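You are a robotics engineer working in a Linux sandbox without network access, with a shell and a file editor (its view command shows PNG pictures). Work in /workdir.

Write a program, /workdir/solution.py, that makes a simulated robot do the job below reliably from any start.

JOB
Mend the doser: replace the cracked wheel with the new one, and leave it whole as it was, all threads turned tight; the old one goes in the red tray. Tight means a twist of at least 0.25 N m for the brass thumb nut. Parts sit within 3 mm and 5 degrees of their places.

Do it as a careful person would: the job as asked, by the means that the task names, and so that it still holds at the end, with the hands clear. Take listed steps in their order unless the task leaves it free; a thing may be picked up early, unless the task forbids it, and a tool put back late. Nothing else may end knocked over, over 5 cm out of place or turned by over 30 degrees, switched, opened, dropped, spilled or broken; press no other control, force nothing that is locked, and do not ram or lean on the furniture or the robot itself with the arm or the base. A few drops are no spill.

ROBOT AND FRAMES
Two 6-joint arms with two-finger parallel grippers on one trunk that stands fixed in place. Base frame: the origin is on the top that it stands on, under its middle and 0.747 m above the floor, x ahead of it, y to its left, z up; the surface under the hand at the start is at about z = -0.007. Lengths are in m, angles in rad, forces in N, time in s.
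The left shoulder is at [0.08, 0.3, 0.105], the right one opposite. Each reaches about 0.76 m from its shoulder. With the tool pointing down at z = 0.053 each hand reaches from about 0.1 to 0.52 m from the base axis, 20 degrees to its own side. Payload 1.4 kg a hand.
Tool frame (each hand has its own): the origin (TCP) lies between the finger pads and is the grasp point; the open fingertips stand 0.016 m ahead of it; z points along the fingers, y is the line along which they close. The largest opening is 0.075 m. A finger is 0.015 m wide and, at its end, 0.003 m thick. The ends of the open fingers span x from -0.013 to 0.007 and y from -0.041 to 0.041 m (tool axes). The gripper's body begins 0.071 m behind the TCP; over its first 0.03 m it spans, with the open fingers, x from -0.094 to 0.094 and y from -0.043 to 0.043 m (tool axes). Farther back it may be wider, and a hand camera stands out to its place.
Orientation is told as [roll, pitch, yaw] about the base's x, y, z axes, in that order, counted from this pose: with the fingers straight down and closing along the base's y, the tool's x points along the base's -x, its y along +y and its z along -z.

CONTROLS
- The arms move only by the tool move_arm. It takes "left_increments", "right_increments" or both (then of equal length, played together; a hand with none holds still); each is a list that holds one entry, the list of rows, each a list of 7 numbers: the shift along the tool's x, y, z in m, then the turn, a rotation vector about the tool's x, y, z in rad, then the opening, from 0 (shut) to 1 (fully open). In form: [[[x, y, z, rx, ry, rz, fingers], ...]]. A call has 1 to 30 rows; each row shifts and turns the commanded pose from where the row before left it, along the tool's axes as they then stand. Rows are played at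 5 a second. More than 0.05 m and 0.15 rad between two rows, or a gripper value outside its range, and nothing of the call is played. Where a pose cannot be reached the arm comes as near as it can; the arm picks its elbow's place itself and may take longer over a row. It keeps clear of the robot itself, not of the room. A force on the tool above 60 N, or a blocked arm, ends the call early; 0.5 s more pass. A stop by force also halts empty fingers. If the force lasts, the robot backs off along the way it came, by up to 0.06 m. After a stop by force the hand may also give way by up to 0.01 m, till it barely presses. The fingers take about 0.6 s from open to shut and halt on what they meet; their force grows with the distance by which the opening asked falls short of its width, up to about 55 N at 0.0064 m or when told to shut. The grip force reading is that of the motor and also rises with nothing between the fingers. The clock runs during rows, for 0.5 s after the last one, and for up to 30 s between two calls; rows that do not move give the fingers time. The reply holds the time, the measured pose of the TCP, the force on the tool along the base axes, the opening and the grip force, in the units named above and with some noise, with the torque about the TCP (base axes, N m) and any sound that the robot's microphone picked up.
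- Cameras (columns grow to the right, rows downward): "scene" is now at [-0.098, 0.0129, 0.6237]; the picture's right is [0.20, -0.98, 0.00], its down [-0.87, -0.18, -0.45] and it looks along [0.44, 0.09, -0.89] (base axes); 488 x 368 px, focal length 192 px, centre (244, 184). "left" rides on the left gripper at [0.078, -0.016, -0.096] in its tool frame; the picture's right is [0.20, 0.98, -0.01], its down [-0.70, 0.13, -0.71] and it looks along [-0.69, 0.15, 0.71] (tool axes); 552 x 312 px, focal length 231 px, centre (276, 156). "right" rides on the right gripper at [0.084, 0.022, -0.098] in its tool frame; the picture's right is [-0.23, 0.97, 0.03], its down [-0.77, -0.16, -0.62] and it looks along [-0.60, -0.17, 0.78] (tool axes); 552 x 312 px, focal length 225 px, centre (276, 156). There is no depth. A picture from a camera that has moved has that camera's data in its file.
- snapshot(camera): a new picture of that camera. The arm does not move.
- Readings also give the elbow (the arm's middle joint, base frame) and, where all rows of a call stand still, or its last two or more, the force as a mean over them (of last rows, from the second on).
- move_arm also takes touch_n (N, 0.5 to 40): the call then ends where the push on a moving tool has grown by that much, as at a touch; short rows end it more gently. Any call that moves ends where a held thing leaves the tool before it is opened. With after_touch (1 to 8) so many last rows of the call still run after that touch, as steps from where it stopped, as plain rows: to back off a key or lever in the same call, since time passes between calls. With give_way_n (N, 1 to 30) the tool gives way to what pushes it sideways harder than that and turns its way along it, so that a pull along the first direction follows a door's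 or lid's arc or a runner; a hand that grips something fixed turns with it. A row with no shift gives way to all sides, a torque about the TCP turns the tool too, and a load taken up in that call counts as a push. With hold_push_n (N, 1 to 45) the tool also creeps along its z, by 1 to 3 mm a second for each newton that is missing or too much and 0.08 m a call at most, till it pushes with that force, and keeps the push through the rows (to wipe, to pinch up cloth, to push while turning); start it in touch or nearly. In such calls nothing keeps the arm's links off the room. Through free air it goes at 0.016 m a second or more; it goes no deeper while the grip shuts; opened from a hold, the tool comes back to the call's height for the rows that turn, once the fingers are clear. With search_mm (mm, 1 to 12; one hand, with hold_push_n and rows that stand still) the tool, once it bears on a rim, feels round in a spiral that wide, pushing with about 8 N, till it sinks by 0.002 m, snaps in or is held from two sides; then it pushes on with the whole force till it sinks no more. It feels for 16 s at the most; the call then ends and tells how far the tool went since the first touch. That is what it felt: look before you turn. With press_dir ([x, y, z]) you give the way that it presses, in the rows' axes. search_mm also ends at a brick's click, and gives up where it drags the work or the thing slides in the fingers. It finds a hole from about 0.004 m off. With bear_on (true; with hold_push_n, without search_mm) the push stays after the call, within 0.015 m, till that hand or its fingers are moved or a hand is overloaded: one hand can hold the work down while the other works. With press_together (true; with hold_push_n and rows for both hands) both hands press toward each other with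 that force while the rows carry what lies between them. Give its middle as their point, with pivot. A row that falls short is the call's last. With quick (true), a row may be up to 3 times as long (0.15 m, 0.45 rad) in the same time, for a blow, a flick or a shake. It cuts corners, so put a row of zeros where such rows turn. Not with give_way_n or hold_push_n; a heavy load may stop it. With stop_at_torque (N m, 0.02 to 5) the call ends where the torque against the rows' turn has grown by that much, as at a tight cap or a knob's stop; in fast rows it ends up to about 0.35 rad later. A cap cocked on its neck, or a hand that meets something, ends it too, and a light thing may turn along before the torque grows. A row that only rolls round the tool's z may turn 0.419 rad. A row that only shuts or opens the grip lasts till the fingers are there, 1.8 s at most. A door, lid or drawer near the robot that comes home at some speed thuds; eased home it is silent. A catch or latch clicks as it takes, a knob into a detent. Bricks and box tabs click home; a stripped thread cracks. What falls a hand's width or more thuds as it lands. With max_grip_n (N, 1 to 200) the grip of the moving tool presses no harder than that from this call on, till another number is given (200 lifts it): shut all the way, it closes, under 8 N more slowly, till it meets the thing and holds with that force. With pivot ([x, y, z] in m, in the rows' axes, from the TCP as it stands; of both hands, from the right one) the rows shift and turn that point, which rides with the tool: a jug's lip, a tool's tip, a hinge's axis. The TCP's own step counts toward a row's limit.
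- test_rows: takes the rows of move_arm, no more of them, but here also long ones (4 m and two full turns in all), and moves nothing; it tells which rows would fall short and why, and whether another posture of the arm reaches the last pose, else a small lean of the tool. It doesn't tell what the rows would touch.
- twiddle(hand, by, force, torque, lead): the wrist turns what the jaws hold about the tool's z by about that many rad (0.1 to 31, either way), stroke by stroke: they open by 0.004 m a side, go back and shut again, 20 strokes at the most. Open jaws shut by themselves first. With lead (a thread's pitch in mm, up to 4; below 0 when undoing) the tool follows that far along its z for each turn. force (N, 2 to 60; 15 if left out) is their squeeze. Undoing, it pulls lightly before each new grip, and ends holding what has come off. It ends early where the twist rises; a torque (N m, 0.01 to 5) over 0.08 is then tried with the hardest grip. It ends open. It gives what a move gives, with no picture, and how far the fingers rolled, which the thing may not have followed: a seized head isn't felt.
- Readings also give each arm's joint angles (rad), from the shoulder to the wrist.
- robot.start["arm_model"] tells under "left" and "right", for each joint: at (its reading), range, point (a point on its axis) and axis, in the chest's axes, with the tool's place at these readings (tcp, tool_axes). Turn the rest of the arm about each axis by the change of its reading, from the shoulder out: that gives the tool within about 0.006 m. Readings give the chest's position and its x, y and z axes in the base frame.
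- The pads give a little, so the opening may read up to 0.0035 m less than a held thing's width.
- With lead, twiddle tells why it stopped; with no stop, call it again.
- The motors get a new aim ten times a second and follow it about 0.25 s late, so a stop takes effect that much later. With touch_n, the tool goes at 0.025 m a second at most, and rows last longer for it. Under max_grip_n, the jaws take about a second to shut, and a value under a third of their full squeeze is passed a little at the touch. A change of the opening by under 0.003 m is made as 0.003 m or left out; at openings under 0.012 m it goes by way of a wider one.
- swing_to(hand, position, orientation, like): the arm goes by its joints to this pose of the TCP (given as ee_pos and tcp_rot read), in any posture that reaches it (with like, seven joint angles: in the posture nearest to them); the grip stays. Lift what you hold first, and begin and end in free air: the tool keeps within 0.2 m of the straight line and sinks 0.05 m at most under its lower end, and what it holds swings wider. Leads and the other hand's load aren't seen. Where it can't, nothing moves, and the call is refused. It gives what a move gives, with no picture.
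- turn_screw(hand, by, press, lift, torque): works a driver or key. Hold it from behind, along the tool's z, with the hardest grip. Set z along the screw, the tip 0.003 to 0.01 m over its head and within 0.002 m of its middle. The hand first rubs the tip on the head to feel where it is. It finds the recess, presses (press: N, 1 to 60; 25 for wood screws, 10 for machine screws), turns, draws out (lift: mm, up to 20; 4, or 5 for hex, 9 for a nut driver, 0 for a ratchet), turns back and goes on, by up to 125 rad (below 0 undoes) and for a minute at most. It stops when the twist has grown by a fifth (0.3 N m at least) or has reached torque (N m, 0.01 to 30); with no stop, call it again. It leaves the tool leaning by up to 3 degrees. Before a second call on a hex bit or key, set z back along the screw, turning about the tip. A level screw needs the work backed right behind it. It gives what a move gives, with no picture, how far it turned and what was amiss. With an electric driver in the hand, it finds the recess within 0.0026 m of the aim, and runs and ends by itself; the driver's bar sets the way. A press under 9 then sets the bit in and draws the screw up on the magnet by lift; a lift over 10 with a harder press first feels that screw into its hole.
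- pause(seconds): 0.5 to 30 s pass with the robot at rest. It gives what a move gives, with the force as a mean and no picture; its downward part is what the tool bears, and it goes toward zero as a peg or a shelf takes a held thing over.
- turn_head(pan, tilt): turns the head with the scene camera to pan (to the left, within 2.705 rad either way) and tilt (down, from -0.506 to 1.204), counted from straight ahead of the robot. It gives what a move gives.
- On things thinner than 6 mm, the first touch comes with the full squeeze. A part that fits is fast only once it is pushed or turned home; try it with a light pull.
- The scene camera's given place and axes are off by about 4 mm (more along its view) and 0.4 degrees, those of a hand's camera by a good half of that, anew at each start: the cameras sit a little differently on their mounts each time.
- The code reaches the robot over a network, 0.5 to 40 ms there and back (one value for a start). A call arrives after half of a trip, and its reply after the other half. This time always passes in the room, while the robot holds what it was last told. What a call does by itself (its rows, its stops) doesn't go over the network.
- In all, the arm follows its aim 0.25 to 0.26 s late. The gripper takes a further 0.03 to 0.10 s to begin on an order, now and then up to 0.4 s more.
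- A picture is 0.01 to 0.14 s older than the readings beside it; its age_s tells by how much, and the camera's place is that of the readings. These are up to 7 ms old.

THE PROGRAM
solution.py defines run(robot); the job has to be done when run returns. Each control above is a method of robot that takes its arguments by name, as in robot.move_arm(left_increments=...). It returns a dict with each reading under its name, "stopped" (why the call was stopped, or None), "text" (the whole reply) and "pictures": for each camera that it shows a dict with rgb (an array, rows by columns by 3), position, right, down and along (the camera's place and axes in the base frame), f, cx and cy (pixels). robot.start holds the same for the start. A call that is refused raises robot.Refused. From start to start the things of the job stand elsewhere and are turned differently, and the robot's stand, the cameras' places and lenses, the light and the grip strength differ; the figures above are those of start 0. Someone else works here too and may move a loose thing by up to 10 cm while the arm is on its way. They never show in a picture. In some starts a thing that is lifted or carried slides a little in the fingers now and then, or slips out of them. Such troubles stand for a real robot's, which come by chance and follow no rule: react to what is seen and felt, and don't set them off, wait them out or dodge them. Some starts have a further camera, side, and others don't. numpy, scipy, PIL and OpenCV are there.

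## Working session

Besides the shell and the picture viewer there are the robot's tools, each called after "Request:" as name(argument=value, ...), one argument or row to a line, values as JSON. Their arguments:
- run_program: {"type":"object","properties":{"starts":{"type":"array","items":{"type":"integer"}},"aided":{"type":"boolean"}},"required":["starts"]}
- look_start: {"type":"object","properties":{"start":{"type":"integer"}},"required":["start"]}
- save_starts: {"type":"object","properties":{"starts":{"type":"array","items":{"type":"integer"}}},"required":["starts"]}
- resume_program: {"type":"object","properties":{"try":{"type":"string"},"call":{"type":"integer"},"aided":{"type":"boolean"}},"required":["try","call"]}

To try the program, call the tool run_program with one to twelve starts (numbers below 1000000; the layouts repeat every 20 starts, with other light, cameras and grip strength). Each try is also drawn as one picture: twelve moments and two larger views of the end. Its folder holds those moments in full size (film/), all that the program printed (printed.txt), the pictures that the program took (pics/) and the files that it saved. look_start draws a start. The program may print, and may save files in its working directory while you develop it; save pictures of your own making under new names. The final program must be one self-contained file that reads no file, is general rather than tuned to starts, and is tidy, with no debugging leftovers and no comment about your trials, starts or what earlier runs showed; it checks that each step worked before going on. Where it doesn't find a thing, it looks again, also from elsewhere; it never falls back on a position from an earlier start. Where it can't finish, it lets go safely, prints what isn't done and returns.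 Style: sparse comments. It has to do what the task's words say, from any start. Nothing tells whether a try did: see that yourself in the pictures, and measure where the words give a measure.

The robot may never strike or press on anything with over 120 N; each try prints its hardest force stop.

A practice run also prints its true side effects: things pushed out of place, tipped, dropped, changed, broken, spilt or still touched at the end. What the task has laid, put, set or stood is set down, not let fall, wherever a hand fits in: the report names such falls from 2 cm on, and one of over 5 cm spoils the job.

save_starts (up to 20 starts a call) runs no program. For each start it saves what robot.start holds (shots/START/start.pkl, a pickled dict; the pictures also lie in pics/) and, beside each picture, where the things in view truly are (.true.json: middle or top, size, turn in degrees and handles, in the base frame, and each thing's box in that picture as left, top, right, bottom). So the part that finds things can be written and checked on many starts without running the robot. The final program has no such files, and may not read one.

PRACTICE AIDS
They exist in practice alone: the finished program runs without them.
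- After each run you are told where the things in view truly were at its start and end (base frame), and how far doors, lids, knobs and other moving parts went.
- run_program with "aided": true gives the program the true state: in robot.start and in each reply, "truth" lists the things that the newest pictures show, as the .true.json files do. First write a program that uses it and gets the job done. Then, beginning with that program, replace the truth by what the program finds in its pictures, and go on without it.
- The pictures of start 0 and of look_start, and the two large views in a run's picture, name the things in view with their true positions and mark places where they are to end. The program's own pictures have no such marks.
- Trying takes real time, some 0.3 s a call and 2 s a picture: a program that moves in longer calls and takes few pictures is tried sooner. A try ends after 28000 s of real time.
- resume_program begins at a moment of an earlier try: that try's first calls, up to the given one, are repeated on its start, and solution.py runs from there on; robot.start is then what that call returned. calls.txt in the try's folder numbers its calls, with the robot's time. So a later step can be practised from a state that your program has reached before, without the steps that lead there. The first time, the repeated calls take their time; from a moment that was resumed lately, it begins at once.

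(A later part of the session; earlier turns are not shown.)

```bash
cd /workdir && cat src/c_shapes.py src/d_arm.py src/e_scene.py
```

```text
FINGER_BACK = [(6.9, 2.7, 16.1), (7.6, 7.5, -12.4), (6.6, 24.5, -51.4), (6.6, 25.4, -61)]
FINGER_FACE = [(5.7, 0.3, 16.8), (-6.7, -0.3, 12.7), (-55, 2.5, -42)]
FINGER_ROOT = [(7, 0, -64), (7, 26, -64), (-76, 0, -66), (-76, 26, -66)]
PALM = [(x, y, z) for x in (-94, 9) for y in (-48, 48) for z in (-62, -104)]
TIP, WIDEST = 16 * MM, 75 * MM


def finger_shape(width, eye):
    """The fingers' outline in the tool's axes."""
    marks = []
    for side in (-1, 1):
        lines = [polyline(FINGER_BACK, [10, 14, 4]), polyline([(6, 0.9, 16.6), (6.6, 2.1, 16.3)], [3])]
        if width / 2 - side * eye[1] > 3 * MM:
            lines.append(polyline(FINGER_FACE, [3, 16]))
        marks.append((np.vstack(lines) + [0, width / 2 / MM, 0, 0, 0, 0]) * [1, side, 1, 1, side, 1])
    return Shape(marks) * MM


def hand_hulls(width):
    """The gripper as convex bodies in the tool's axes."""
    knee = [FINGER_BACK[1], (7.6, 0, -12.4), (-29, 0, -12.4), (-29, 7.5, -12.4)]
    pieces = [FINGER_BACK[:1] + FINGER_FACE[:2] + knee, knee + FINGER_BACK[2:] + FINGER_ROOT]
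    fingers = [(np.array(p) * MM + [0, width / 2, 0]) * [1, side, 1] for p in pieces for side in (-1, 1)]
    return fingers + [np.array(PALM) * MM]


def diamond(z, middle, end, reach):
    """The outline round a middle circle and two end circles at y = +-reach."""
    a = np.arcsin((middle - end) / reach)
    flank = polyline([middle * direction(a) + [0, 0, z], end * direction(a) + [0, reach, z]], [11])
    half = np.vstack([circle(0, 0, z, middle, 16, (-a, a)), circle(0, reach, z, end, 7, (a, np.pi - a)),
                      flank, flank * [-1, 1, 1, -1, 1, 1]])
    return np.vstack([half, half * [-1, -1, 1, -1, -1, 1]])


def rounded_box(z, x, y, corner):
    x, y = x - corner, y - corner
    quarter = np.vstack([polyline([(x + corner, 0, z), (x + corner, y, z)], [7]),
                         circle(x, y, z, corner, 2, (0, np.pi / 2)),
                         polyline([(x, y + corner, z), (0, y + corner, z)], [7])])
    return np.vstack([quarter * [a, b, 1, a, b, 1] for a in (-1, 1) for b in (-1, 1)])


STUD_Y, STUD_TOP, SPINDLE_TOP, HOPPER_X = 74, 88, 101.2, 39.8
STUD = Shape([circle(0, 0, STUD_TOP, 1.6, 4)], [(0, 0, 3, 71, 85)])
SPINDLE = Shape([circle(0, 0, SPINDLE_TOP, 2.8, 8)], blocks=[(0, 0, 4, 54, 99)])
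HOUSING = Shape(
    [polyline([(x, y * 92.3, 4.3) for x, y in ((-55.2, -1), (-55.2, 1), (64.8, 1), (64.8, -1), (-55.2, -1))],
              [28, 18, 28, 18]),
     diamond(42.6, 59, 13.7, STUD_Y), diamond(65.7, 59, 13.7, STUD_Y), circle(0, 0, 65.5, 51.2, 60),
     circle(-37, 0, 54, 9.6, 14)],
    blocks=[(0, STUD_Y * k, 59 - 45.3 * abs(k), 42.6, 65.5) for k in np.linspace(-1, 1, 9)]
    + [(0, y, 10, 4, 43) for y in (-62, 62)])
WHEEL = Shape(
    [circle(0, 0, 11, 50, 56), circle(0, 0, 0, 50, 40), circle(0, 0, 30.6, 11.15, 22), circle(0, 0, 30.6, 4.7, 12)]
    + [circle(*(37 * direction(k * np.pi / 3))[:2], 11, 9.5, 14) for k in range(6)],
    [(0, 0, 11.15, 11, 30.6), (0, 0, 50, 0, 11)])
COVER = Shape(
    [diamond(4.5, 58.9, 13.7, STUD_Y), diamond(0, 58.9, 13.7, STUD_Y), circle(0, 0, 4.5, 11.8, 20),
     circle(HOPPER_X, 0, 51.9, 18.4, 40), circle(HOPPER_X, 0, 47.85, 19.45, 30), circle(HOPPER_X, 0, 24.8, 18.8, 30)],
    [(HOPPER_X, 0, 18.8, 24.8, 47.85)], [(HOPPER_X, 0, 18.4, 47.85, 51.9)])
NUT = Shape([circle(0, 0, 14.6, 11.75, 32), circle(0, 0, 5.45, 11.85, 22), circle(0, 0, 14.6, 2.9, 10)],
            [(0, 0, 11.85, 5.45, 14.6)])
KNOB = Shape([circle(0, 0, 23.2, 12.25, 32), circle(0, 0, 19.35, 14.75, 32), circle(0, 0, 0.1, 14.75, 32)],
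             [(0, 0, 15.1, 1, 18.4)], [(0, 0, 12.25, 18.4, 23.2), (0, 0, 13.4, 18.4, 21.3)])
TRAY = Shape([rounded_box(25, 80, 75, 12), rounded_box(0, 76, 71, 10)],
             blocks=[(x, y, 55, 0, 25) for x in (-22, 22) for y in (-17, 17)]
             + [(x, y, 22, 0, 25) for x in (-56, 56) for y in (-51, 51)])


# ---------------------------------------------------------------- arms

def shifted(twists, start, end):
    """Twists about the point start, told about the point end."""
    return np.vstack([twists[:3] + np.cross(twists[3:].T, end - start).T, twists[3:]])


class Arm:
    """One arm with its camera, and a model of how far the hand is from its readings.

    errors: six joint offsets, three sags, the foot's shift and tilt, the hand's shift and turn.
    """
    BAND = np.array([7, 11, 11, 8, 8, 8]) * MM
    PLAY = np.array([1.8, 0.5, 0, 1.1, 1.4, 0.7]) * MM
    USUAL = np.array([3, 4, -3, 0, 0, 0, -15, 0, 0, 1.5, 0, -3, 0, -15, -0.9, 0, -0.3, 0, 0, 0]) * MM
    SPREAD = np.diag([10, 12, 12, 55, 35, 45, 25, 25, 25, 3, 3, 3, 5, 7, 0.7, 0.6, 0.7, 3, 3, 3]) * MM
    SPREAD[[9, 11], 3] = np.array([0.21, -0.07]) * SPREAD[3, 3]

    def __init__(self, robot, side):
        self.robot, self.side, self.chain = robot, side, Chain(robot.start, side)
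        self.errors, self.lag, self.q = self.USUAL.copy(), np.zeros(6), self.chain.at
        self.read(robot.start, np.zeros(6))
        self.opening = self.width
        picture = robot.start["pictures"].get(side) or robot.snapshot(camera=side)["pictures"][side]
        axes = np.array([picture["right"], picture["down"], picture["along"]]).T
        self.mount = inv(self.told) @ pose(picture["position"], Rotation.from_matrix(axes).as_rotvec())

    def read(self, reply, ways):
        def get(name):
            return np.array(reply[f"{self.side}_{name}"], float)

        turn = Rotation.from_euler("xyz", get("tcp_rot")).as_rotvec()
        self.told = pose(get("ee_pos"), turn) @ np.diag([-1.0, 1, -1, 1])
        coarse = get("joint angles")[Chain.JOINTS]
        motors = self.chain.ik(self.told, coarse)
        motors = coarse if motors is None else motors
        self.q = np.clip(self.q - 10 * ways, motors - self.PLAY, motors + self.PLAY)
        self.width, self.force, self.torque = float(get("gripper_width")), get("force"), get("wrist_torque")

    def frames(self):
        e = self.errors
        return pose(e[9:12], [e[12], e[13], 0]), pose(e[14:17], e[17:])

    def bend(self, q):
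        return self.errors[:6] + np.r_[0, self.errors[6:9] * self.chain.motion(q)[1][2, 1:4], 0, 0]

    def hand(self, q=None):
        q = self.q if q is None else q
        foot, tool = self.frames()
        return foot @ self.chain.fk(q + self.bend(q)) @ tool

    def hand_rates(self, q):
        """How the hand's pose changes with each of the errors."""
        T, J = self.chain.motion(q + self.errors[:6])
        foot = shifted(np.eye(6), np.zeros(3), T[:3, 3])[:, :5]
        return np.c_[J, J[:, 1:4] * J[2, 1:4], foot, np.kron(np.eye(2), T[:3, :3])]

    def bearing(self, p):
        return heading(p[:2] - self.chain.base[:2])

    def joints(self, T, seed=None):
        """The joint angles that bring the hand to T, or None."""
        if seed is None:
            bearing = self.bearing(T[:3, 3])
            seed = np.array([bearing, 0.2, 1.4, 1.4, np.pi / 2, wrap(bearing - heading(-T[:3, 0]))])
        foot, tool = self.frames()
        q = self.chain.ik(inv(foot) @ T @ inv(tool), seed)
        if q is not None:
            q = q - self.bend(q - self.errors[:6])
        return q if self.chain.margin(q) > 0.025 else None

    def play(self, path, openings=None, bearing_on=False, **options):
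        """Follows joint angles, each joint's command leading by what its friction holds back."""
        openings = np.broadcast_to(self.opening if openings is None else openings, len(path))
        q, lag, ways, rows = self.q, self.lag, np.zeros(6), []
        T = self.chain.fk(q + lag)
        for goal, opening in zip(path, openings):
            moves = np.abs(goal - q) > 0.4 * MM
            ways = np.where(moves, np.sign(goal - q), ways)
            q, lag = goal, np.where(moves, ways * self.BAND, lag)
            step = inv(T) @ self.chain.fk(q + lag)
            T = T @ step
            rows.append([*step[:3, 3], *rotvec(step[:3, :3]), np.clip(opening / WIDEST, 0, 1)])
        rows = np.round(rows, 7)
        if max(np.linalg.norm(rows[:, :3], axis=1)) > 0.049 or max(np.linalg.norm(rows[:, 3:6], axis=1)) > 0.148:
            options["quick"] = True
        reply = self.robot.move_arm(**{f"{self.side}_increments": [rows.tolist()]}, **options)
        self.read(reply, ways)
        self.opening, self.lag = openings[-1], lag
        return reply

    def swing(self, goal, opening=None):
        d = gap(self.hand(), self.hand(goal))
        count = int(np.ceil(max(norm(d[:3]) / 0.04, np.abs(goal - self.q)[[0, 5]].sum() / 0.33, 1)))
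        return self.play(np.linspace(self.q, goal, count + 1)[1:], opening)

    def look(self):
        picture = self.robot.snapshot(camera=self.side)["pictures"][self.side]
        return HandView(picture, self)

    def find_mount(self, views):
        """Places the camera on its bracket by where the fingers appear."""
        shifts = np.stack(np.meshgrid(*[np.arange(-9, 10) * MM] * 3), -1).reshape(-1, 3)
        nominal, scores, outlines = self.mount, 0, []
        for view in views:
            view.T = nominal
            view.blank_out([])
            outlines.append(finger_shape(view.width_read, nominal[:3, 3]).outline(nominal[:3, 3]))
            uv = view.project(outlines[-1][0] - shifts[:, None])
            scores = scores + view.edginess(uv, view.normals(*outlines[-1])[1]).sum(axis=1)
        prior = np.diag(np.repeat([2.5 * MM, 0.003], 3) ** -2.0)
        x = np.r_[shifts[scores.argmax()], 0, 0, 0]
        for reach in (6, 4, 3, 2, 2, 2):
            H, b = prior.copy(), -prior @ x
            for view, (points, tangents) in zip(views, outlines):
                view.T = nudged(nominal, x[:3], x[3:])
                uv, normals = view.normals(points, tangents)
                offsets, found = view.edges_near(uv, normals, reach)
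                weights = found * view.shows(points) / (1 + (5 * offsets / reach) ** 2)
                J = -view.rates(points, normals, view.T[:3, 3])
                H, b = H + J.T * weights @ J, b + J.T * weights @ offsets
            x = x + np.linalg.solve(H, b)
        self.mount = nudged(nominal, x[:3], x[3:])
        for view in views:
            view.place()


class HandView(View):
    def __init__(self, picture, arm):
        super().__init__(picture, None)
        self.arm, self.q, self.width_read = arm, arm.q, arm.width
        self.place()

    def place(self):
        self.hand = self.arm.hand(self.q)
        self.T = self.hand @ self.arm.mount
        self.blank_out([apply(self.hand, hull) for hull in hand_hulls(self.width_read)])


# ---------------------------------------------------------------- finding things

TINTS = {
    "orange": lambda red, yellow, light: (red > 0.33) & (red < 1.2) & (yellow > 0.1),
    "red": lambda red, yellow, light: (red > 0.4) & (yellow < 0.7 * red),
    "yellow": lambda red, yellow, light: (yellow > 0.6) & (yellow > 1.5 * red) & (red > -0.05),
    "brown": lambda red, yellow, light: (red > 0.15) & (red < 0.95) & (yellow > 0.12) & (yellow < 0.3 + red),
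    "brass": lambda red, yellow, light: (yellow > 0.22) | (red > 0.4),
    "black": lambda red, yellow, light: light < 0.55,
}


def tinted(view, tint, points):
    rgb = view.image[view.pixels(view.project(points))].clip(0)
    r, g, b = np.moveaxis(np.log(rgb + 12), -1, 0)
    light = rgb.max(axis=-1) / np.median(view.image[::4, ::4][view.free[::4, ::4]].max(axis=1))
    return TINTS[tint](r - g, g - b, light) & view.shows(points)


def level_grid(middle, reach, pitch, z):
    steps = np.arange(-reach, reach, pitch)
    return np.stack(np.meshgrid(middle[0] + steps, middle[1] + steps, [z], indexing="ij"), -1)[:, :, 0]


def loose(xy=0.0, z=0.0, tilt=0.0, yaw=0.0):
    return np.diag([xy, xy, z, tilt, tilt, yaw])


def joined(*spreads):
    return np.linalg.cholesky(sum(s @ s.T for s in spreads) + 1e-12 * np.eye(6))


class Part:
    """A thing with a patch (x, z, radius) of one tint, that looks the same every period of yaw."""

    def __init__(self, name, shape, tint, patch, period=0.0):
        self.name, self.shape, self.tint, self.period = name, shape, tint, period
        self.patch = np.array(patch, float)
        self.T, self.seated, self.scaled = None, False, True


class Scene:
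    """Where things are. Every sighting of the doser also refines the arms' errors."""

    def __init__(self, arms):
        self.arms, self.records = arms, []
        self.doser, self.unit, self.table = None, 1.04 * MM, -5 * MM
        self.basis = block_diag(np.diag([0.1, 0.1, 6 * MM, 1, 0.04]), *[Arm.SPREAD] * len(arms))
        self.x, self.doubt = np.zeros(len(self.basis)), self.basis
        self.old = Part("cracked wheel", WHEEL, "brown", (0, 11, 50), np.pi / 3)
        self.new = Part("new wheel", WHEEL, "yellow", (0, 11, 50), np.pi / 3)
        self.cover = Part("cover", COVER, "orange", (HOPPER_X, 52, 19), 2 * np.pi)
        self.nuts = [Part(f"{which} thumb nut", NUT, "brass", (0, 11, 13)) for which in ("first", "second")]
        self.knob = Part("knob", KNOB, "black", (0, 12, 18))
        self.tray = Part("red tray", TRAY, "red", (0, 12, 85), np.pi)
        self.tray.scaled = False
        self.parts = [self.old, self.new, self.cover, *self.nuts, self.knob]
        seats = [(0, 53.9), (0, 53.9), (0, 65.7), (STUD_Y, 70.2), (-STUD_Y, 70.2), (0, 86.6)]
        for part, (y, z) in zip(self.parts, seats):
            part.seat, part.seated = np.array([0, y, z], float), part is not self.new

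    def size(self, part):
        return self.unit if part.scaled else MM

    def assembly(self, without=None):
        """The doser's shape with the parts that are on it."""
        on = [part for part in self.parts if part.seated and part is not without]
        shape = HOUSING
        for part in [self.cover, *self.nuts, self.knob]:
            if part in on:
                shape += part.shape.at(*part.seat)
            elif part is not self.cover:
                shape += SPINDLE if part is self.knob else STUD.at(0, part.seat[1], 0)
        if self.old in on or self.new in on:
            shape += Shape([circle(0, 0, 84.5, 11.15, 22)], [(0, 0, 11.15, 70, 84.5), (0, 0, 49, 54, 64.5)])
        return shape

    def columns(self, arm):
        return 5 + len(Arm.USUAL) * self.arms.index(arm) + np.arange(len(Arm.USUAL))

    def rates(self, view, origin):
        rates = np.zeros((6, len(self.x)))
        rates[2, 2] = 1
        rates[:, self.columns(view.arm)] = -shifted(view.arm.hand_rates(view.q), view.arm.hand(view.q)[:3, 3], origin)
        return rates

    def doser_rates(self, view):
        rates = self.rates(view, self.doser[:3, 3])
        rates[[0, 1, 5], [0, 1, 3]] = 1
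        rates[:3, 4] = apply(view.arm.hand(view.q), view.arm.mount[:3, 3]) - self.doser[:3, 3]
        return rates

    def jitter(self, view, origin):
        return shifted(loose(0.5 * MM, 0.4 * MM, 0.0025, 0.0025), view.hand[:3, 3], origin)

    def spread(self, view, origin):
        """How far off a thing that stands at a known place may appear."""
        return joined(self.rates(view, origin) @ self.doubt, self.jitter(view, origin))

    def learn(self, sighting):
        view = sighting.view
        if self.doser is None:
            self.doser = self.first = pose([*sighting.T[:2, 3], self.table], UP * heading(sighting.T[:3, 0]))
        jitter = self.jitter(view, sighting.T[:3, 3])
        weight = np.linalg.inv(2 * np.linalg.inv(sighting.information + np.eye(6)) + jitter @ jitter.T)
        self.records.append(Record(view.arm, view.q, inv(view.T) @ sighting.T, self.unit, weight))
        for _ in range(3):
            H, b = np.eye(len(self.x)), -self.x
            for record in self.records:
                seen = record.seen.copy()
                seen[:3, 3] *= self.unit / record.unit
                miss = gap(self.doser, record.arm.hand(record.q) @ record.arm.mount @ seen)
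                J, weight = self.doser_rates(record) @ self.basis, record.weight
                if sum(other.arm is record.arm for other in self.records) > 3:
                    weight = weight / (1 + miss @ weight @ miss / 30)
                H, b = H + J.T @ weight @ J, b + J.T @ weight @ miss
            self.x = self.x + np.linalg.solve(H, b)
            values = self.basis @ self.x
            self.doser = nudged(self.first, values[:3], UP * values[3])
            self.table, self.unit = self.doser[2, 3], 1.04 * MM * np.exp(values[4])
            for arm in self.arms:
                arm.errors = Arm.USUAL + values[self.columns(arm)]
        self.doubt = self.basis @ np.linalg.cholesky(np.linalg.inv(H))

    def sight_doser(self, view, others=(), without=None, slack=2.0):
        spread = joined(self.doser_rates(view) @ self.doubt, slack * self.jitter(view, self.doser[:3, 3]))
        seen = locate(view, self.assembly(without) * self.unit, self.doser, spread, others)
        return seen if seen.support > 0.45 and seen.count > 70 else None

    def patches(self, view, part, middle, reach, count):
        """The places where the picture has most nearly the part's patch of colour."""
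        z, radius = part.patch[1:] * self.size(part)
        grid = level_grid(middle, reach, radius / 6, self.table + z)
        patch = tinted(view, part.tint, grid).astype(np.float32)
        worth = cv2.blur(patch, (11, 11)) - 1.2 * cv2.blur(patch, (25, 25))
        peaks = np.argwhere((worth == ndimage.maximum_filter(worth, 9)) & (worth > 0.2))
        places = []
        for i, j in sorted(peaks, key=lambda at: -worth[tuple(at)]):
            if all(norm(grid[i, j] - place) > radius for place in places):
                places.append(grid[i, j])
        return places[:count]

    def search(self, view, part, middle, reach, count=3, others=()):
        """Sightings of a part that stands on the table anywhere within reach of middle."""
        shape, (x, z, radius) = part.shape * self.size(part), part.patch * self.size(part)
        shape, found = shape.at(-x, 0, -z), []
        for place in self.patches(view, part, middle, reach, count):
            spread, ray = self.spread(view, place), place - view.T[:3, 3]
            spread[:3] = np.outer(ray / ray[2], spread[2])
            spread = joined(spread, loose(1.5 * MM + radius / 10, yaw=0.07 * (part.period > 0)))
            guesses = [pose(place, UP * yaw) for yaw in np.arange(0, max(part.period, 0.1), np.pi / 12)]
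            tries = [(*best, guess) for guess in guesses for best in scan(view, shape, guess, spread, others, 3, 2500)]
            tries.sort(key=lambda entry: -entry[0])
            fits = [Sighting(view, shape, guess, spread, others, start, (6, 5, 4, 3, 3, 2, 2))
                    for _, start, guess in tries[:6]]
            if fits:
                found.append(max(fits, key=lambda fit: fit.score))
                found[-1].T = found[-1].T @ pose([-x, 0, -z])
        return sorted(found, key=lambda fit: -fit.score)
```

```bash
cd /workdir; cat dev/common.py dev/show.py dev/t4.py dev/collect.py summ.py
```

```text
import sys,pickle,time
sys.path.insert(0,'/workdir/dev')
from show import *
import glob
for f in sorted(glob.glob('/workdir/src/*.py')): exec(compile(open(f).read(),f,'exec'))
np.set_printoptions(precision=2,suppress=True,linewidth=200)
def toolT(r,side): return pose(r[side+'_ee_pos'],Rotation.from_euler('xyz',r[side+'_tcp_rot']).as_rotvec())@np.diag([-1.,1,-1,1])
def camT(p): return pose(p['position'],Rotation.from_matrix(np.array([p['right'],p['down'],p['along']]).T).as_rotvec())
def mkview(pic,tool,mount,w):
    v=View(pic,tool@mount); v.blank_out([apply(tool,h) for h in hand_hulls(w)]); v.tool=tool; return v
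def draw(v,items,S=2,im=None):
    if im is None:
        im=cv2.resize(v.rgb,None,fx=S,fy=S,interpolation=cv2.INTER_CUBIC)
        cn=cv2.findContours(cv2.resize(v.free.astype(np.uint8),None,fx=S,fy=S),cv2.RETR_LIST,cv2.CHAIN_APPROX_NONE)[0]; cv2.drawContours(im,cn,-1,(90,90,255),1)
    for P,col in items:
        for u in v.project(P):
            x,y=((u+0.5)*S).round().astype(int)
            if 1<=x<im.shape[1]-1 and 1<=y<im.shape[0]-1: im[y-1:y+1,x-1:x+1]=col
    return im
def about(point,origin,shift,turn):
    B=np.diag([shift]*3+[turn]*3); B[:3,3:]=np.cross(np.eye(3),origin-point).T*turn; return B
def mounts(i,d):
    X=pickle.load(open('/workdir/dev/mount.pkl','rb'))
    return {s:nudged(inv(toolT(d['start'],s))@camT(d['start']['pictures'][s]),X[2*i+k,:3],X[2*i+k,3:]) for k,s in enumerate(('left','right'))}
def truthdoser(t):
    c=t['doser cover']; s=(c['size'][0]+c['size'][1]+c['size'][2]+t['new wheel']['size'][0]+t['new wheel']['size'][1])/(0.174+0.1176+0.052+0.0987+0.1)
    z=np.mean([t['new wheel']['foot_top_z'][0],t['red tray']['foot_top_z'][0],c['foot_top_z'][0]-0.0657*s,c['foot_top_z'][1]-0.1176*s])
    return pose([*np.mean([t[k]['centre'][:2] for k in('cracked wheel','black doser knob')],0),z],UP*np.radians(c['yaw']+90)),s
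def replay(i):
    d=load(i)
    class R: start=d['start']
    arms={s:Arm(R,s) for s in('left','right')}; views=[]
    for s in arms: views.append(HandView(d['start']['pictures'][s],arms[s])); views[-1].tag='start'
    for e in d['log']:
        a=arms[e['side']]; a.read(e['last'],np.sign(e['dq'])); views.append(HandView(e['pic'],a)); views[-1].tag=e['tag']
    return d,arms,views
import pickle,sys,numpy as np,cv2
from PIL import Image
def grid(ims,cols,out,scale=1):
    ims=[cv2.resize(m,None,fx=scale,fy=scale,interpolation=cv2.INTER_AREA if scale<1 else cv2.INTER_CUBIC) for m in ims]
    h=max(m.shape[0] for m in ims); w=max(m.shape[1] for m in ims)
    W=np.zeros((h*((len(ims)+cols-1)//cols),w*cols,3),np.uint8)
    for i,m in enumerate(ims):
        if m.ndim==2: m=np.dstack([m]*3)
        W[h*(i//cols):h*(i//cols)+m.shape[0],w*(i%cols):w*(i%cols)+m.shape[1]]=m
    Image.fromarray(W).save(out)
def label(m,t):
    m=m.copy(); cv2.putText(m,str(t),(4,22),0,0.7,(0,255,255),2); return m
def load(i): return pickle.load(open(f'/workdir/data/{i}.pkl','rb'))
from common import *
np.set_printoptions(precision=1)
for i in map(int,sys.argv[1:]):
    d,arms,views=replay(i); D,s=truthdoser(d['things'])
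    for a in arms.values(): a.find_mount([v for v in views if v.arm is a and v.tag in('start','survey')])
    sc=Scene(list(arms.values())); P=Part('doser',sc.assembly(),'orange',(HOPPER_X,117.6,19),2*np.pi); out=[]; t=time.time()
    for k,v in enumerate(views[:10]):
        for f in sc.search(v,P,(0.3,0),0.4):
            ok=norm(f.T[:2,3]-D[:2,3])<0.06 and abs(wrap(heading(f.T[:3,0])-heading(D[:3,0])))<0.2
            if ok or f.score>10: out.append('%d%s:%s%.2f/%d/%d'%(k,v.arm.side[0],'' if ok else 'BAD',f.support,f.count,f.score))
    print(i,'%.0fs'%(time.time()-t),*out,flush=True)

import pickle
np.set_printoptions(precision=4,suppress=True,linewidth=200)
BAND=np.array([6,12,11,7,10,8])*MM
class A:
    def __init__(s,robot,side):
        s.robot,s.side=robot,side; s.K=Chain(robot.start,side); s.read(robot.start); s.cmd=s.q.copy(); s.g=1.
    def read(s,r):
        s.last=r; q=np.array(r[s.side+'_joint angles'])[Chain.JOINTS]
        T=pose(r[s.side+'_ee_pos'],Rotation.from_euler('xyz',r[s.side+'_tcp_rot']).as_rotvec())@np.diag([-1.,1,-1,1]); s.q=s.K.ik(T,q)
    def polar(s,p,roll,tilt):
        az=heading(p-s.K.base); return tool_pose(p,az,tilt)@pose(turn=UP*roll)
    def solve(s,p,roll,tilt=0):
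        for t in np.arange(tilt,0.8,0.05):
            q=s.K.ik(s.polar(p,roll,t),np.r_[s.K.at[:5],0])
            if s.K.margin(q)>0.04: return q
    def rows(s,q,g,n=None):
        dq=q-s.q; goal=q+np.sign(dq)*BAND
        n=n or s.count(q); T=s.K.fk(s.cmd); out=[]
        for i in range(1,n+1):
            N=s.K.fk(s.cmd+(goal-s.cmd)*i/n); D=inv(T)@N; out.append([*map(float,D[:3,3]),*map(float,rotvec(D[:3,:3])),g]); T=N
        s.cmd=goal; s.want=q; s.dq=dq
        return [out]
    def count(s,q):
        d=gap(s.K.fk(s.cmd),s.K.fk(q)); return int(np.ceil(max(norm(d[:3])/0.05,(abs(q-s.cmd)[[0,5]].sum()+0.2)/0.38,1)))
def run(robot):
    arms={k:A(robot,k) for k in('left','right')}; log=[]; tr=[]; things={}
    def snap(a,tag):
        r=robot.snapshot(camera=a.side); log.append(dict(tag=tag,side=a.side,pic=r['pictures'][a.side],last={k:v for k,v in a.last.items() if k!='pictures'},dq=a.dq))
        for t in r['truth']:
            if 'centre' in t: things[t['name']]=t
    def go(goals,g):
        n=max(a.count(q) for a,q in goals)
        r=robot.move_arm(quick=True,**{a.side+'_increments':a.rows(q,g,n) for a,q in goals})
        for a,q in goals:
            a.read(r); tr.append((a.side,a.q,a.cmd,a.dq))
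            extra=[l for l in r['text'].split('\n') if not l.startswith(('left_','right_','chest','head','clock')) and 'joints allow' not in l]
            if extra: print(extra); a.cmd=a.q.copy()
    for roll in (0.55,1.6,-0.55,-1.6):
        go([(a,a.solve(np.array([0.26,a.K.base[1],0.2]),roll*np.sign(a.K.base[1]),0.3)) for a in arms.values()],0.2)
        for a in arms.values(): snap(a,'survey')
    c=things['doser cover']; C=np.array(things['cracked wheel']['centre'] if 'cracked wheel' in things else c['centre']); C[2]=c['foot_top_z'][1]+0.042; y=np.radians(c['yaw']); u=np.array([np.cos(y),np.sin(y),0])
    a=min(arms.values(),key=lambda a:norm(a.K.base-C)); sg=np.sign(a.K.base[1])
    rad=(C-a.K.base)*[1,1,0]; rad/=norm(rad)
    for p,roll in [(C,-1.6),(C+u*0.06,-0.8),(C-u*0.06,-0.3),(C,0),(C-rad*0.04,0.3),(C-u*0.06,0.8),(C+u*0.06,1.2),(C,1.6)]:
        q=a.solve(p,roll*sg)
        if q is not None: go([(a,q)],0.7); snap(a,'doser')
    if 'new wheel' in things:
        W=np.array(things['new wheel']['centre'])
        for z,roll in [(C[2],1.2),(0.11,1.2),(0.075,1.2),(0.075,0.6),(0.075,-1.2)]:
            q=a.solve(np.r_[W[:2],z],roll*sg)
            if q is not None and (roll>1 or norm((W-a.K.base)[:2])>0.2): go([(a,q)],0.45); snap(a,'wheel')
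    start={k:v for k,v in robot.start.items() if k!='pictures'}; start['pictures']={k:robot.start['pictures'][k] for k in arms}
    pickle.dump(dict(start=start,log=log,tr=tr,things=things),open('data.pkl','wb'))
import pickle, json, glob, numpy as np
from PIL import Image
np.set_printoptions(precision=3,suppress=True)
ims=[]
for i in range(20):
    s=pickle.load(open(f'shots/{i}/start.pkl','rb'))
    print('==',i, 'head' , s.get('head pan, tilt'), 'L',s['left_ee_pos'],'R',s['right_ee_pos'], s['left_tcp_rot'], s['right_tcp_rot'])
    for c,p in s['pictures'].items():
        if c in('scene','side'): print('   ',c,p['position'],p['along'],p['f'],p['rgb'].shape)
        else: print('   ',c,p['f'],p['rgb'].shape)
    th={}
    for f in glob.glob(f'shots/{i}/pics/*.true.json'):
        for t in json.load(open(f))['things']:
            if 'centre' in t: th[(t['name'],tuple(t['centre']))]=t
    for k,t in sorted(th.items()): print('       ',t['name'],t['centre'],t['size'],t['yaw'],t['tilt'],t['foot_top_z'])
    ims.append(Image.fromarray(s['pictures']['scene']['rgb']).resize((488,368)))
W=Image.new('RGB',(488*4,368*5))
for i,m in enumerate(ims): W.paste(m,(488*(i%4),368*(i//4)))
W.save('pics/all_scene.png')
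```

```bash
cd /workdir && ls runs/009_start11 runs/009_start11/film runs/014_start11 start0/pics pics | head -120; cat dev/exp1.py | head -150
```

```text
pics:
a.png
all_scene.png
b.png
hands.png
s.png
z.png
z2.png

runs/009_start11:
calls.txt
film
film.png
pics
printed.txt
snaps.pkl
solution.py

runs/009_start11/film:
00_141s.png
01_148s.png
02_165s.png
03_174s.png
04_198s.png
05_210s.png
06_235s.png
07_248s.png
08_278s.png
09_293s.png
10_326s.png
11_340s.png

runs/014_start11:
calls.txt
film
film.png
log.pkl
pics
printed.txt
solution.py

start0/pics:
000_left.json
000_left.png
000_right.json
000_right.png
000_scene.json
000_scene.png

import pickle
np.set_printoptions(precision=1,suppress=True,linewidth=200)
def run(robot):
    side='right'; K=Chain(robot.start,side)
    def read(r):
        T=pose(r[side+'_ee_pos'],Rotation.from_euler('xyz',r[side+'_tcp_rot']).as_rotvec())@np.diag([-1.,1,-1,1]); return K.ik(T,np.array(r[side+'_joint angles'])[K.JOINTS])
    S=dict(cmd=read(robot.start)); log=[]
    def go(goal,n=1,hold=0,tag=''):
        T=K.fk(S['cmd']); rows=[]
        for i in range(1,n+1):
            N=K.fk(S['cmd']+(goal-S['cmd'])*i/n); D=inv(T)@N; rows.append([*map(float,D[:3,3]),*map(float,rotvec(D[:3,:3])),1.0]); T=N
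        rows+=[[0,0,0,0,0,0,1.0]]*hold
        r=robot.move_arm(right_increments=[rows]); S['cmd']=goal; q=read(r); log.append((tag,goal,q,r['clock'])); return q
    q0=np.array([-0.2,0.2,1.45,1.45,1.57,0.]); go(q0,8)
    for j in (0,3,4,1):
        for d in [20,24,28,30,32,33,34,30,26,22,18,14,10,6,2,0]:
            g=q0.copy(); g[j]+=d*MM*(1.5 if j==1 else 1); print(j,d,(go(g,tag=j)-q0)*1000)
    for k in range(3): print('zero',(go(q0,0,2)-q0)*1000)
    for k in range(6):
        go(q0+[0.2,-0.15,0.1,-0.1,-0.1,0.2],4); print('back',(go(q0,4 if k<3 else 12)-q0)*1000,(go(q0,0,2)-q0)*1000)
    pickle.dump(log,open('log.pkl','wb'))
```

```bash
cd /workdir && cat dev/exp2.py; cat dev/lib1.py; tail -50 runs/009_start11/printed.txt | cut -c1-220
```

```text
import pickle
np.set_printoptions(precision=1,suppress=True,linewidth=200)
def run(robot):
    side='right'; K=Chain(robot.start,side)
    def read(r):
        T=pose(r[side+'_ee_pos'],Rotation.from_euler('xyz',r[side+'_tcp_rot']).as_rotvec())@np.diag([-1.,1,-1,1]); return K.ik(T,np.array(r[side+'_joint angles'])[K.JOINTS])
    S=dict(cmd=read(robot.start)); log=[]
    def go(goal,n=1,hold=0,tag=''):
        T=K.fk(S['cmd']); rows=[]
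        for i in range(1,n+1):
            N=K.fk(S['cmd']+(goal-S['cmd'])*i/n); D=inv(T)@N; rows.append([*map(float,D[:3,3]),*map(float,rotvec(D[:3,:3])),1.0]); T=N
        rows+=[[0,0,0,0,0,0,1.0]]*hold
        r=robot.move_arm(right_increments=[rows]); S['cmd']=goal; q=read(r); log.append((tag,goal,q,r,robot.snapshot(camera=side)['pictures'][side])); return q
    q0=np.array([0.72,0.35,1.27,1.40,1.57,0.]); go(q0,10)
    for j in (0,3,4,1):
        for d in [20,24,28,30,32,33,34,30,26,22,18,14,10,6,2,0]:
            g=q0.copy(); g[j]+=d*MM*(-1.5 if j==1 else 1); go(g,tag=j)
    pickle.dump(log,open('log.pkl','wb'))
class Arm1(Arm):
    off=np.zeros(3); drot=np.eye(3); quiet=True
    def raw(s,p,R,g=None,step=0.03,turn=0.12,hold=0,n=None,**kw):
        if g is not None: s.g=g
        w=lg(s.R.T@R)
        n=n or max(1,int(np.ceil(max(np.linalg.norm(p-s.p)/step,np.linalg.norm(w)/turn))))
        rows=[];Rc=s.R.copy()
        for i in range(n):
            rows.append([*(Rc.T@(p-s.p)/n),*(w/n),s.g]); Rc=Rc@rv(w/n)
        rows+=[[0,0,0,0,0,0,s.g]]*hold
        for i in range(0,len(rows),30):
            s.last=s.r.move_arm(**{s.side+'_increments':[[list(map(float,r)) for r in rows[i:i+30]]]},**kw)
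        s.p,s.R=p,R
        s.tr.append((s.p,s.R,{k:v for k,v in s.last.items() if k.startswith(s.side) or k in('clock','stopped')}))
        return s.last
    tr=[]
    def show(s,tag=''):
        p,R=s.meas(); L=s.last; k=s.side
        extra=[l for l in L['text'].split('\n') if not l.startswith(('left_','right_','chest','head','clock')) and 'joints allow' not in l]
        print(tag,'true~',(p+s.off).round(4),'lag',((p-s.p)*1000).round(1),np.degrees(lg(R@s.R.T)).round(1),'F',L[k+'_force'],'T',L[k+'_wrist_torque'],'w',L[k+'_gripper_width'],L[k+'_grasp_force'],'q6',s.q()[5],'t',L['clock'],L['stopped'],extra)
    def settle(s,p,R,it=6,tol=0.0005,v=False):
        p=np.array(p)-s.off; R=s.drot.T@R
        s.raw(p,R); E=[]
        for i in range(it):
            pm,Rm=s.meas(); e=p-pm; w=lg(R@Rm.T); E.append('%.1f/%.1f'%(np.linalg.norm(e)*1000,np.degrees(np.linalg.norm(w))))
            if np.linalg.norm(e)<tol and np.linalg.norm(w)<0.01: break
            s.raw(s.p+e,rv(w*0.7)@s.R)
        if v: print(E)
    def sync(s): s.p,s.R=s.meas()
def truth(r,names=None):
    for t in r['truth']:
        if 'centre' in t and t['name']!='leaflet' and (names is None or any(n in t['name'] for n in names)): print('     ',t['name'],t['centre'],t['yaw'],t['tilt'])
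shut true~ [0.3069 0.0111 0.0869] lag [  3.8   0.2 -11.6] [-0.   0.2 -0.3] F [2.3, 1.4, 1.9] T [0.31, -0.21, -0.04] w 0.0244 54.0 q6 1.389 t 237.5 None []
turn true~ [0.3071 0.01   0.0861] lag [  4.   -0.9 -12.4] [ 0.2 -0.2 -4.9] F [6.8, 8.5, 3.1] T [-0.03, 0.2, -0.67] w 0.0248 54.1 q6 -1.316 t 242.6 None []
lift true~ [0.3054 0.0097 0.1158] lag [  2.3  -1.2 -17.7] [-0.8  0.3 -0.9] F [-3.6, -5.2, -4.6] T [0.04, -0.02, -0.11] w 0.0248 53.9 q6 -1.379 t 244.2 None []
      brass thumb nut [0.304, 0.012, 0.112] 81.0 1
      brass thumb nut [0.154, -0.17, 0.001] -25.0 0
touch true~ [ 0.1425 -0.0779  0.0071] lag [ 2.5  2.1 13.1] [ 0.3 -0.  -0.2] F [0.3, 1.5, 0.9] T [-0.11, -0.08, 0.02] w 0.0248 53.9 q6 -0.012 t 251.0 stopped in row 5 (right hand): the force on the tool changed by as much
      brass thumb nut [0.142, -0.076, 0.002] 14.0 1
      brass thumb nut [0.154, -0.17, 0.001] -25.0 0
      brass thumb nut [0.142, -0.076, 0.001] 14.0 0
      brass thumb nut [0.154, -0.17, 0.001] -25.0 0
tour true~ [ 0.2655 -0.0725  0.137 ] lag [ 2.3 -0.1 -3. ] [-0.9  0.6 -0.7] F [4.8, 2.8, 2.1] T [-0.04, 0.0, -0.04] w 0.0598 0.0 q6 0.531 t 266.5 None []
shut true~ [ 0.3549 -0.0643  0.1079] lag [-8.4 -0.2 -2. ] [ 0.1 -0.5  3.5] F [-1.1, -1.5, 0.3] T [0.02, -0.03, -0.03] w 0.0396 54.3 q6 1.08 t 271.6 None []
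lift true~ [ 0.3543 -0.065   0.1176] lag [-9.  -0.9 -3.3] [-0.1 -0.2  3.5] F [-9.6, -5.1, -5.1] T [0.04, -0.06, -0.05] w 0.0396 54.2 q6 1.08 t 272.4 None []
      doser cover [0.313, -0.069, 0.102] -85.0 0
      cracked wheel [0.313, -0.068, 0.068] -85.0 0
lift true~ [ 0.3547 -0.0652  0.1287] lag [-8.6 -1.1 -3.2] [ 0.1 -0.5  3.5] F [-5.8, -3.7, -2.9] T [0.04, -0.08, 0.01] w 0.0396 53.6 q6 1.08 t 273.1 None []
      doser cover [0.313, -0.068, 0.113] -85.0 0
      cracked wheel [0.313, -0.068, 0.068] -85.0 0
lift true~ [ 0.3536 -0.0658  0.1347] lag [-9.7 -1.7 -8.2] [ 0.  -0.3  3.4] F [-4.4, -1.9, -3.7] T [0.04, -0.03, 0.02] w 0.0396 54.4 q6 1.082 t 273.8 None []
      doser cover [0.312, -0.069, 0.119] -85.0 0
      cracked wheel [0.313, -0.068, 0.068] -85.0 0
lift true~ [ 0.3537 -0.0657  0.1347] lag [ -9.6  -1.6 -19.2] [ 0.  -0.3  3.4] F [-3.5, -3.0, -4.3] T [0.02, -0.04, -0.01] w 0.0396 54.4 q6 1.082 t 274.6 None ['right hand out of reach, approached as far as the arm can: r
      doser cover [0.312, -0.069, 0.119] -85.0 0
      cracked wheel [0.313, -0.068, 0.068] -85.0 0
right hand would fall short: row 1, 2, 3, 4 (row 1: joint 4 at its end (1 is at the shoulder); short by 0.009 m and 0.0 rad; no clear posture reaches the last pose from here; it does with the tool turned by [0.227, -0.14
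lift true~ [ 0.3543 -0.0654  0.1454] lag [ -9.   -1.3 -20.5] [-0.1  0.3  3. ] F [1.3, -0.4, -0.6] T [0.01, 0.05, -0.02] w 0.0396 53.8 q6 1.052 t 275.6 None []
      doser cover [0.315, -0.07, 0.126] -84.0 6
      cracked wheel [0.313, -0.068, 0.068] -85.0 0
touch true~ [ 0.2427 -0.4494  0.0371] lag [12.7 -9.4 18.1] [-0.  -0.9  3.7] F [-1.0, 0.4, 0.0] T [0.02, -0.06, 0.02] w 0.0396 54.1 q6 0.997 t 282.4 stopped in row 3 (right hand): the force on the tool changed by as much 
      doser cover [0.226, -0.416, 0.022] -161.0 0
      doser cover [0.226, -0.416, 0.021] -161.0 0
tour true~ [ 0.2696 -0.0725  0.139 ] lag [ 6.4 -0.1 -1. ] [-0.2  0.7 -1.1] F [4.4, 3.3, 1.9] T [0.0, 0.04, -0.02] w 0.0596 0.0 q6 0.525 t 303.5 None []
shut true~ [ 0.3136 -0.0683  0.0802] lag [ 4.7 -0.6  2. ] [ 0.4  0.3 -0.3] F [0.8, -0.1, 1.1] T [0.16, 0.04, 0.02] w 0.0232 54.5 q6 0.583 t 307.1 None []
lift true~ [ 0.3129 -0.0689  0.0856] lag [ 4.  -1.2 -4.6] [ 0.2  0.5 -0.3] F [-5.6, -4.6, -5.5] T [0.08, -0.01, 0.07] w 0.0232 53.6 q6 0.585 t 307.9 None []
      cracked wheel [0.313, -0.068, 0.073] -85.0 0
lift true~ [ 0.3131 -0.0692  0.0971] lag [ 4.2 -1.5 -5.1] [ 0.2  0.6 -0.5] F [-6.0, -4.3, -4.7] T [0.03, -0.04, -0.02] w 0.0232 54.4 q6 0.586 t 308.6 None []
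      cracked wheel [0.313, -0.068, 0.085] -85.0 0
lift true~ [ 0.3128 -0.0687  0.111 ] lag [ 3.9 -1.  -3.2] [ 0.2  0.6 -0.4] F [-4.7, -4.5, -5.0] T [0.07, -0.04, 0.0] w 0.0232 54.2 q6 0.586 t 309.3 None []
      cracked wheel [0.313, -0.068, 0.099] -85.0 0
lift true~ [ 0.313  -0.0691  0.1234] lag [ 4.1 -1.4 -2.8] [ 0.3  0.5 -0.4] F [-7.3, -6.0, -5.7] T [0.06, -0.04, 0.0] w 0.0232 54.4 q6 0.585 t 310.1 None []
      cracked wheel [0.313, -0.068, 0.111] -85.0 0
lift true~ [ 0.3132 -0.0686  0.1371] lag [ 4.3 -0.9 -1.1] [ 0.4  0.4 -0.4] F [-4.4, -4.7, -4.5] T [0.07, -0.05, 0.06] w 0.0232 54.0 q6 0.586 t 310.8 None []
      cracked wheel [0.313, -0.068, 0.125] -85.0 0
touch true~ [ 0.4062 -0.3591  0.0218] lag [-23.8  20.9  14.8] [-0.  -0.3  3. ] F [-0.8, 0.6, -1.6] T [0.05, -0.1, 0.01] w 0.0232 53.9 q6 1.375 t 319.0 stopped in row 8 (right hand): the force on the tool changed by as mu
      cracked wheel [0.406, -0.361, 0.011] 175.0 1
      cracked wheel [0.406, -0.36, 0.01] 175.0 0
tour true~ [ 0.2683 -0.0724  0.1407] lag [ 5.1 -0.   0.7] [-0.1  0.9 -1. ] F [5.3, 4.9, 3.9] T [-0.06, 0.03, -0.07] w 0.0602 0.0 q6 0.524 t 339.7 None []
```

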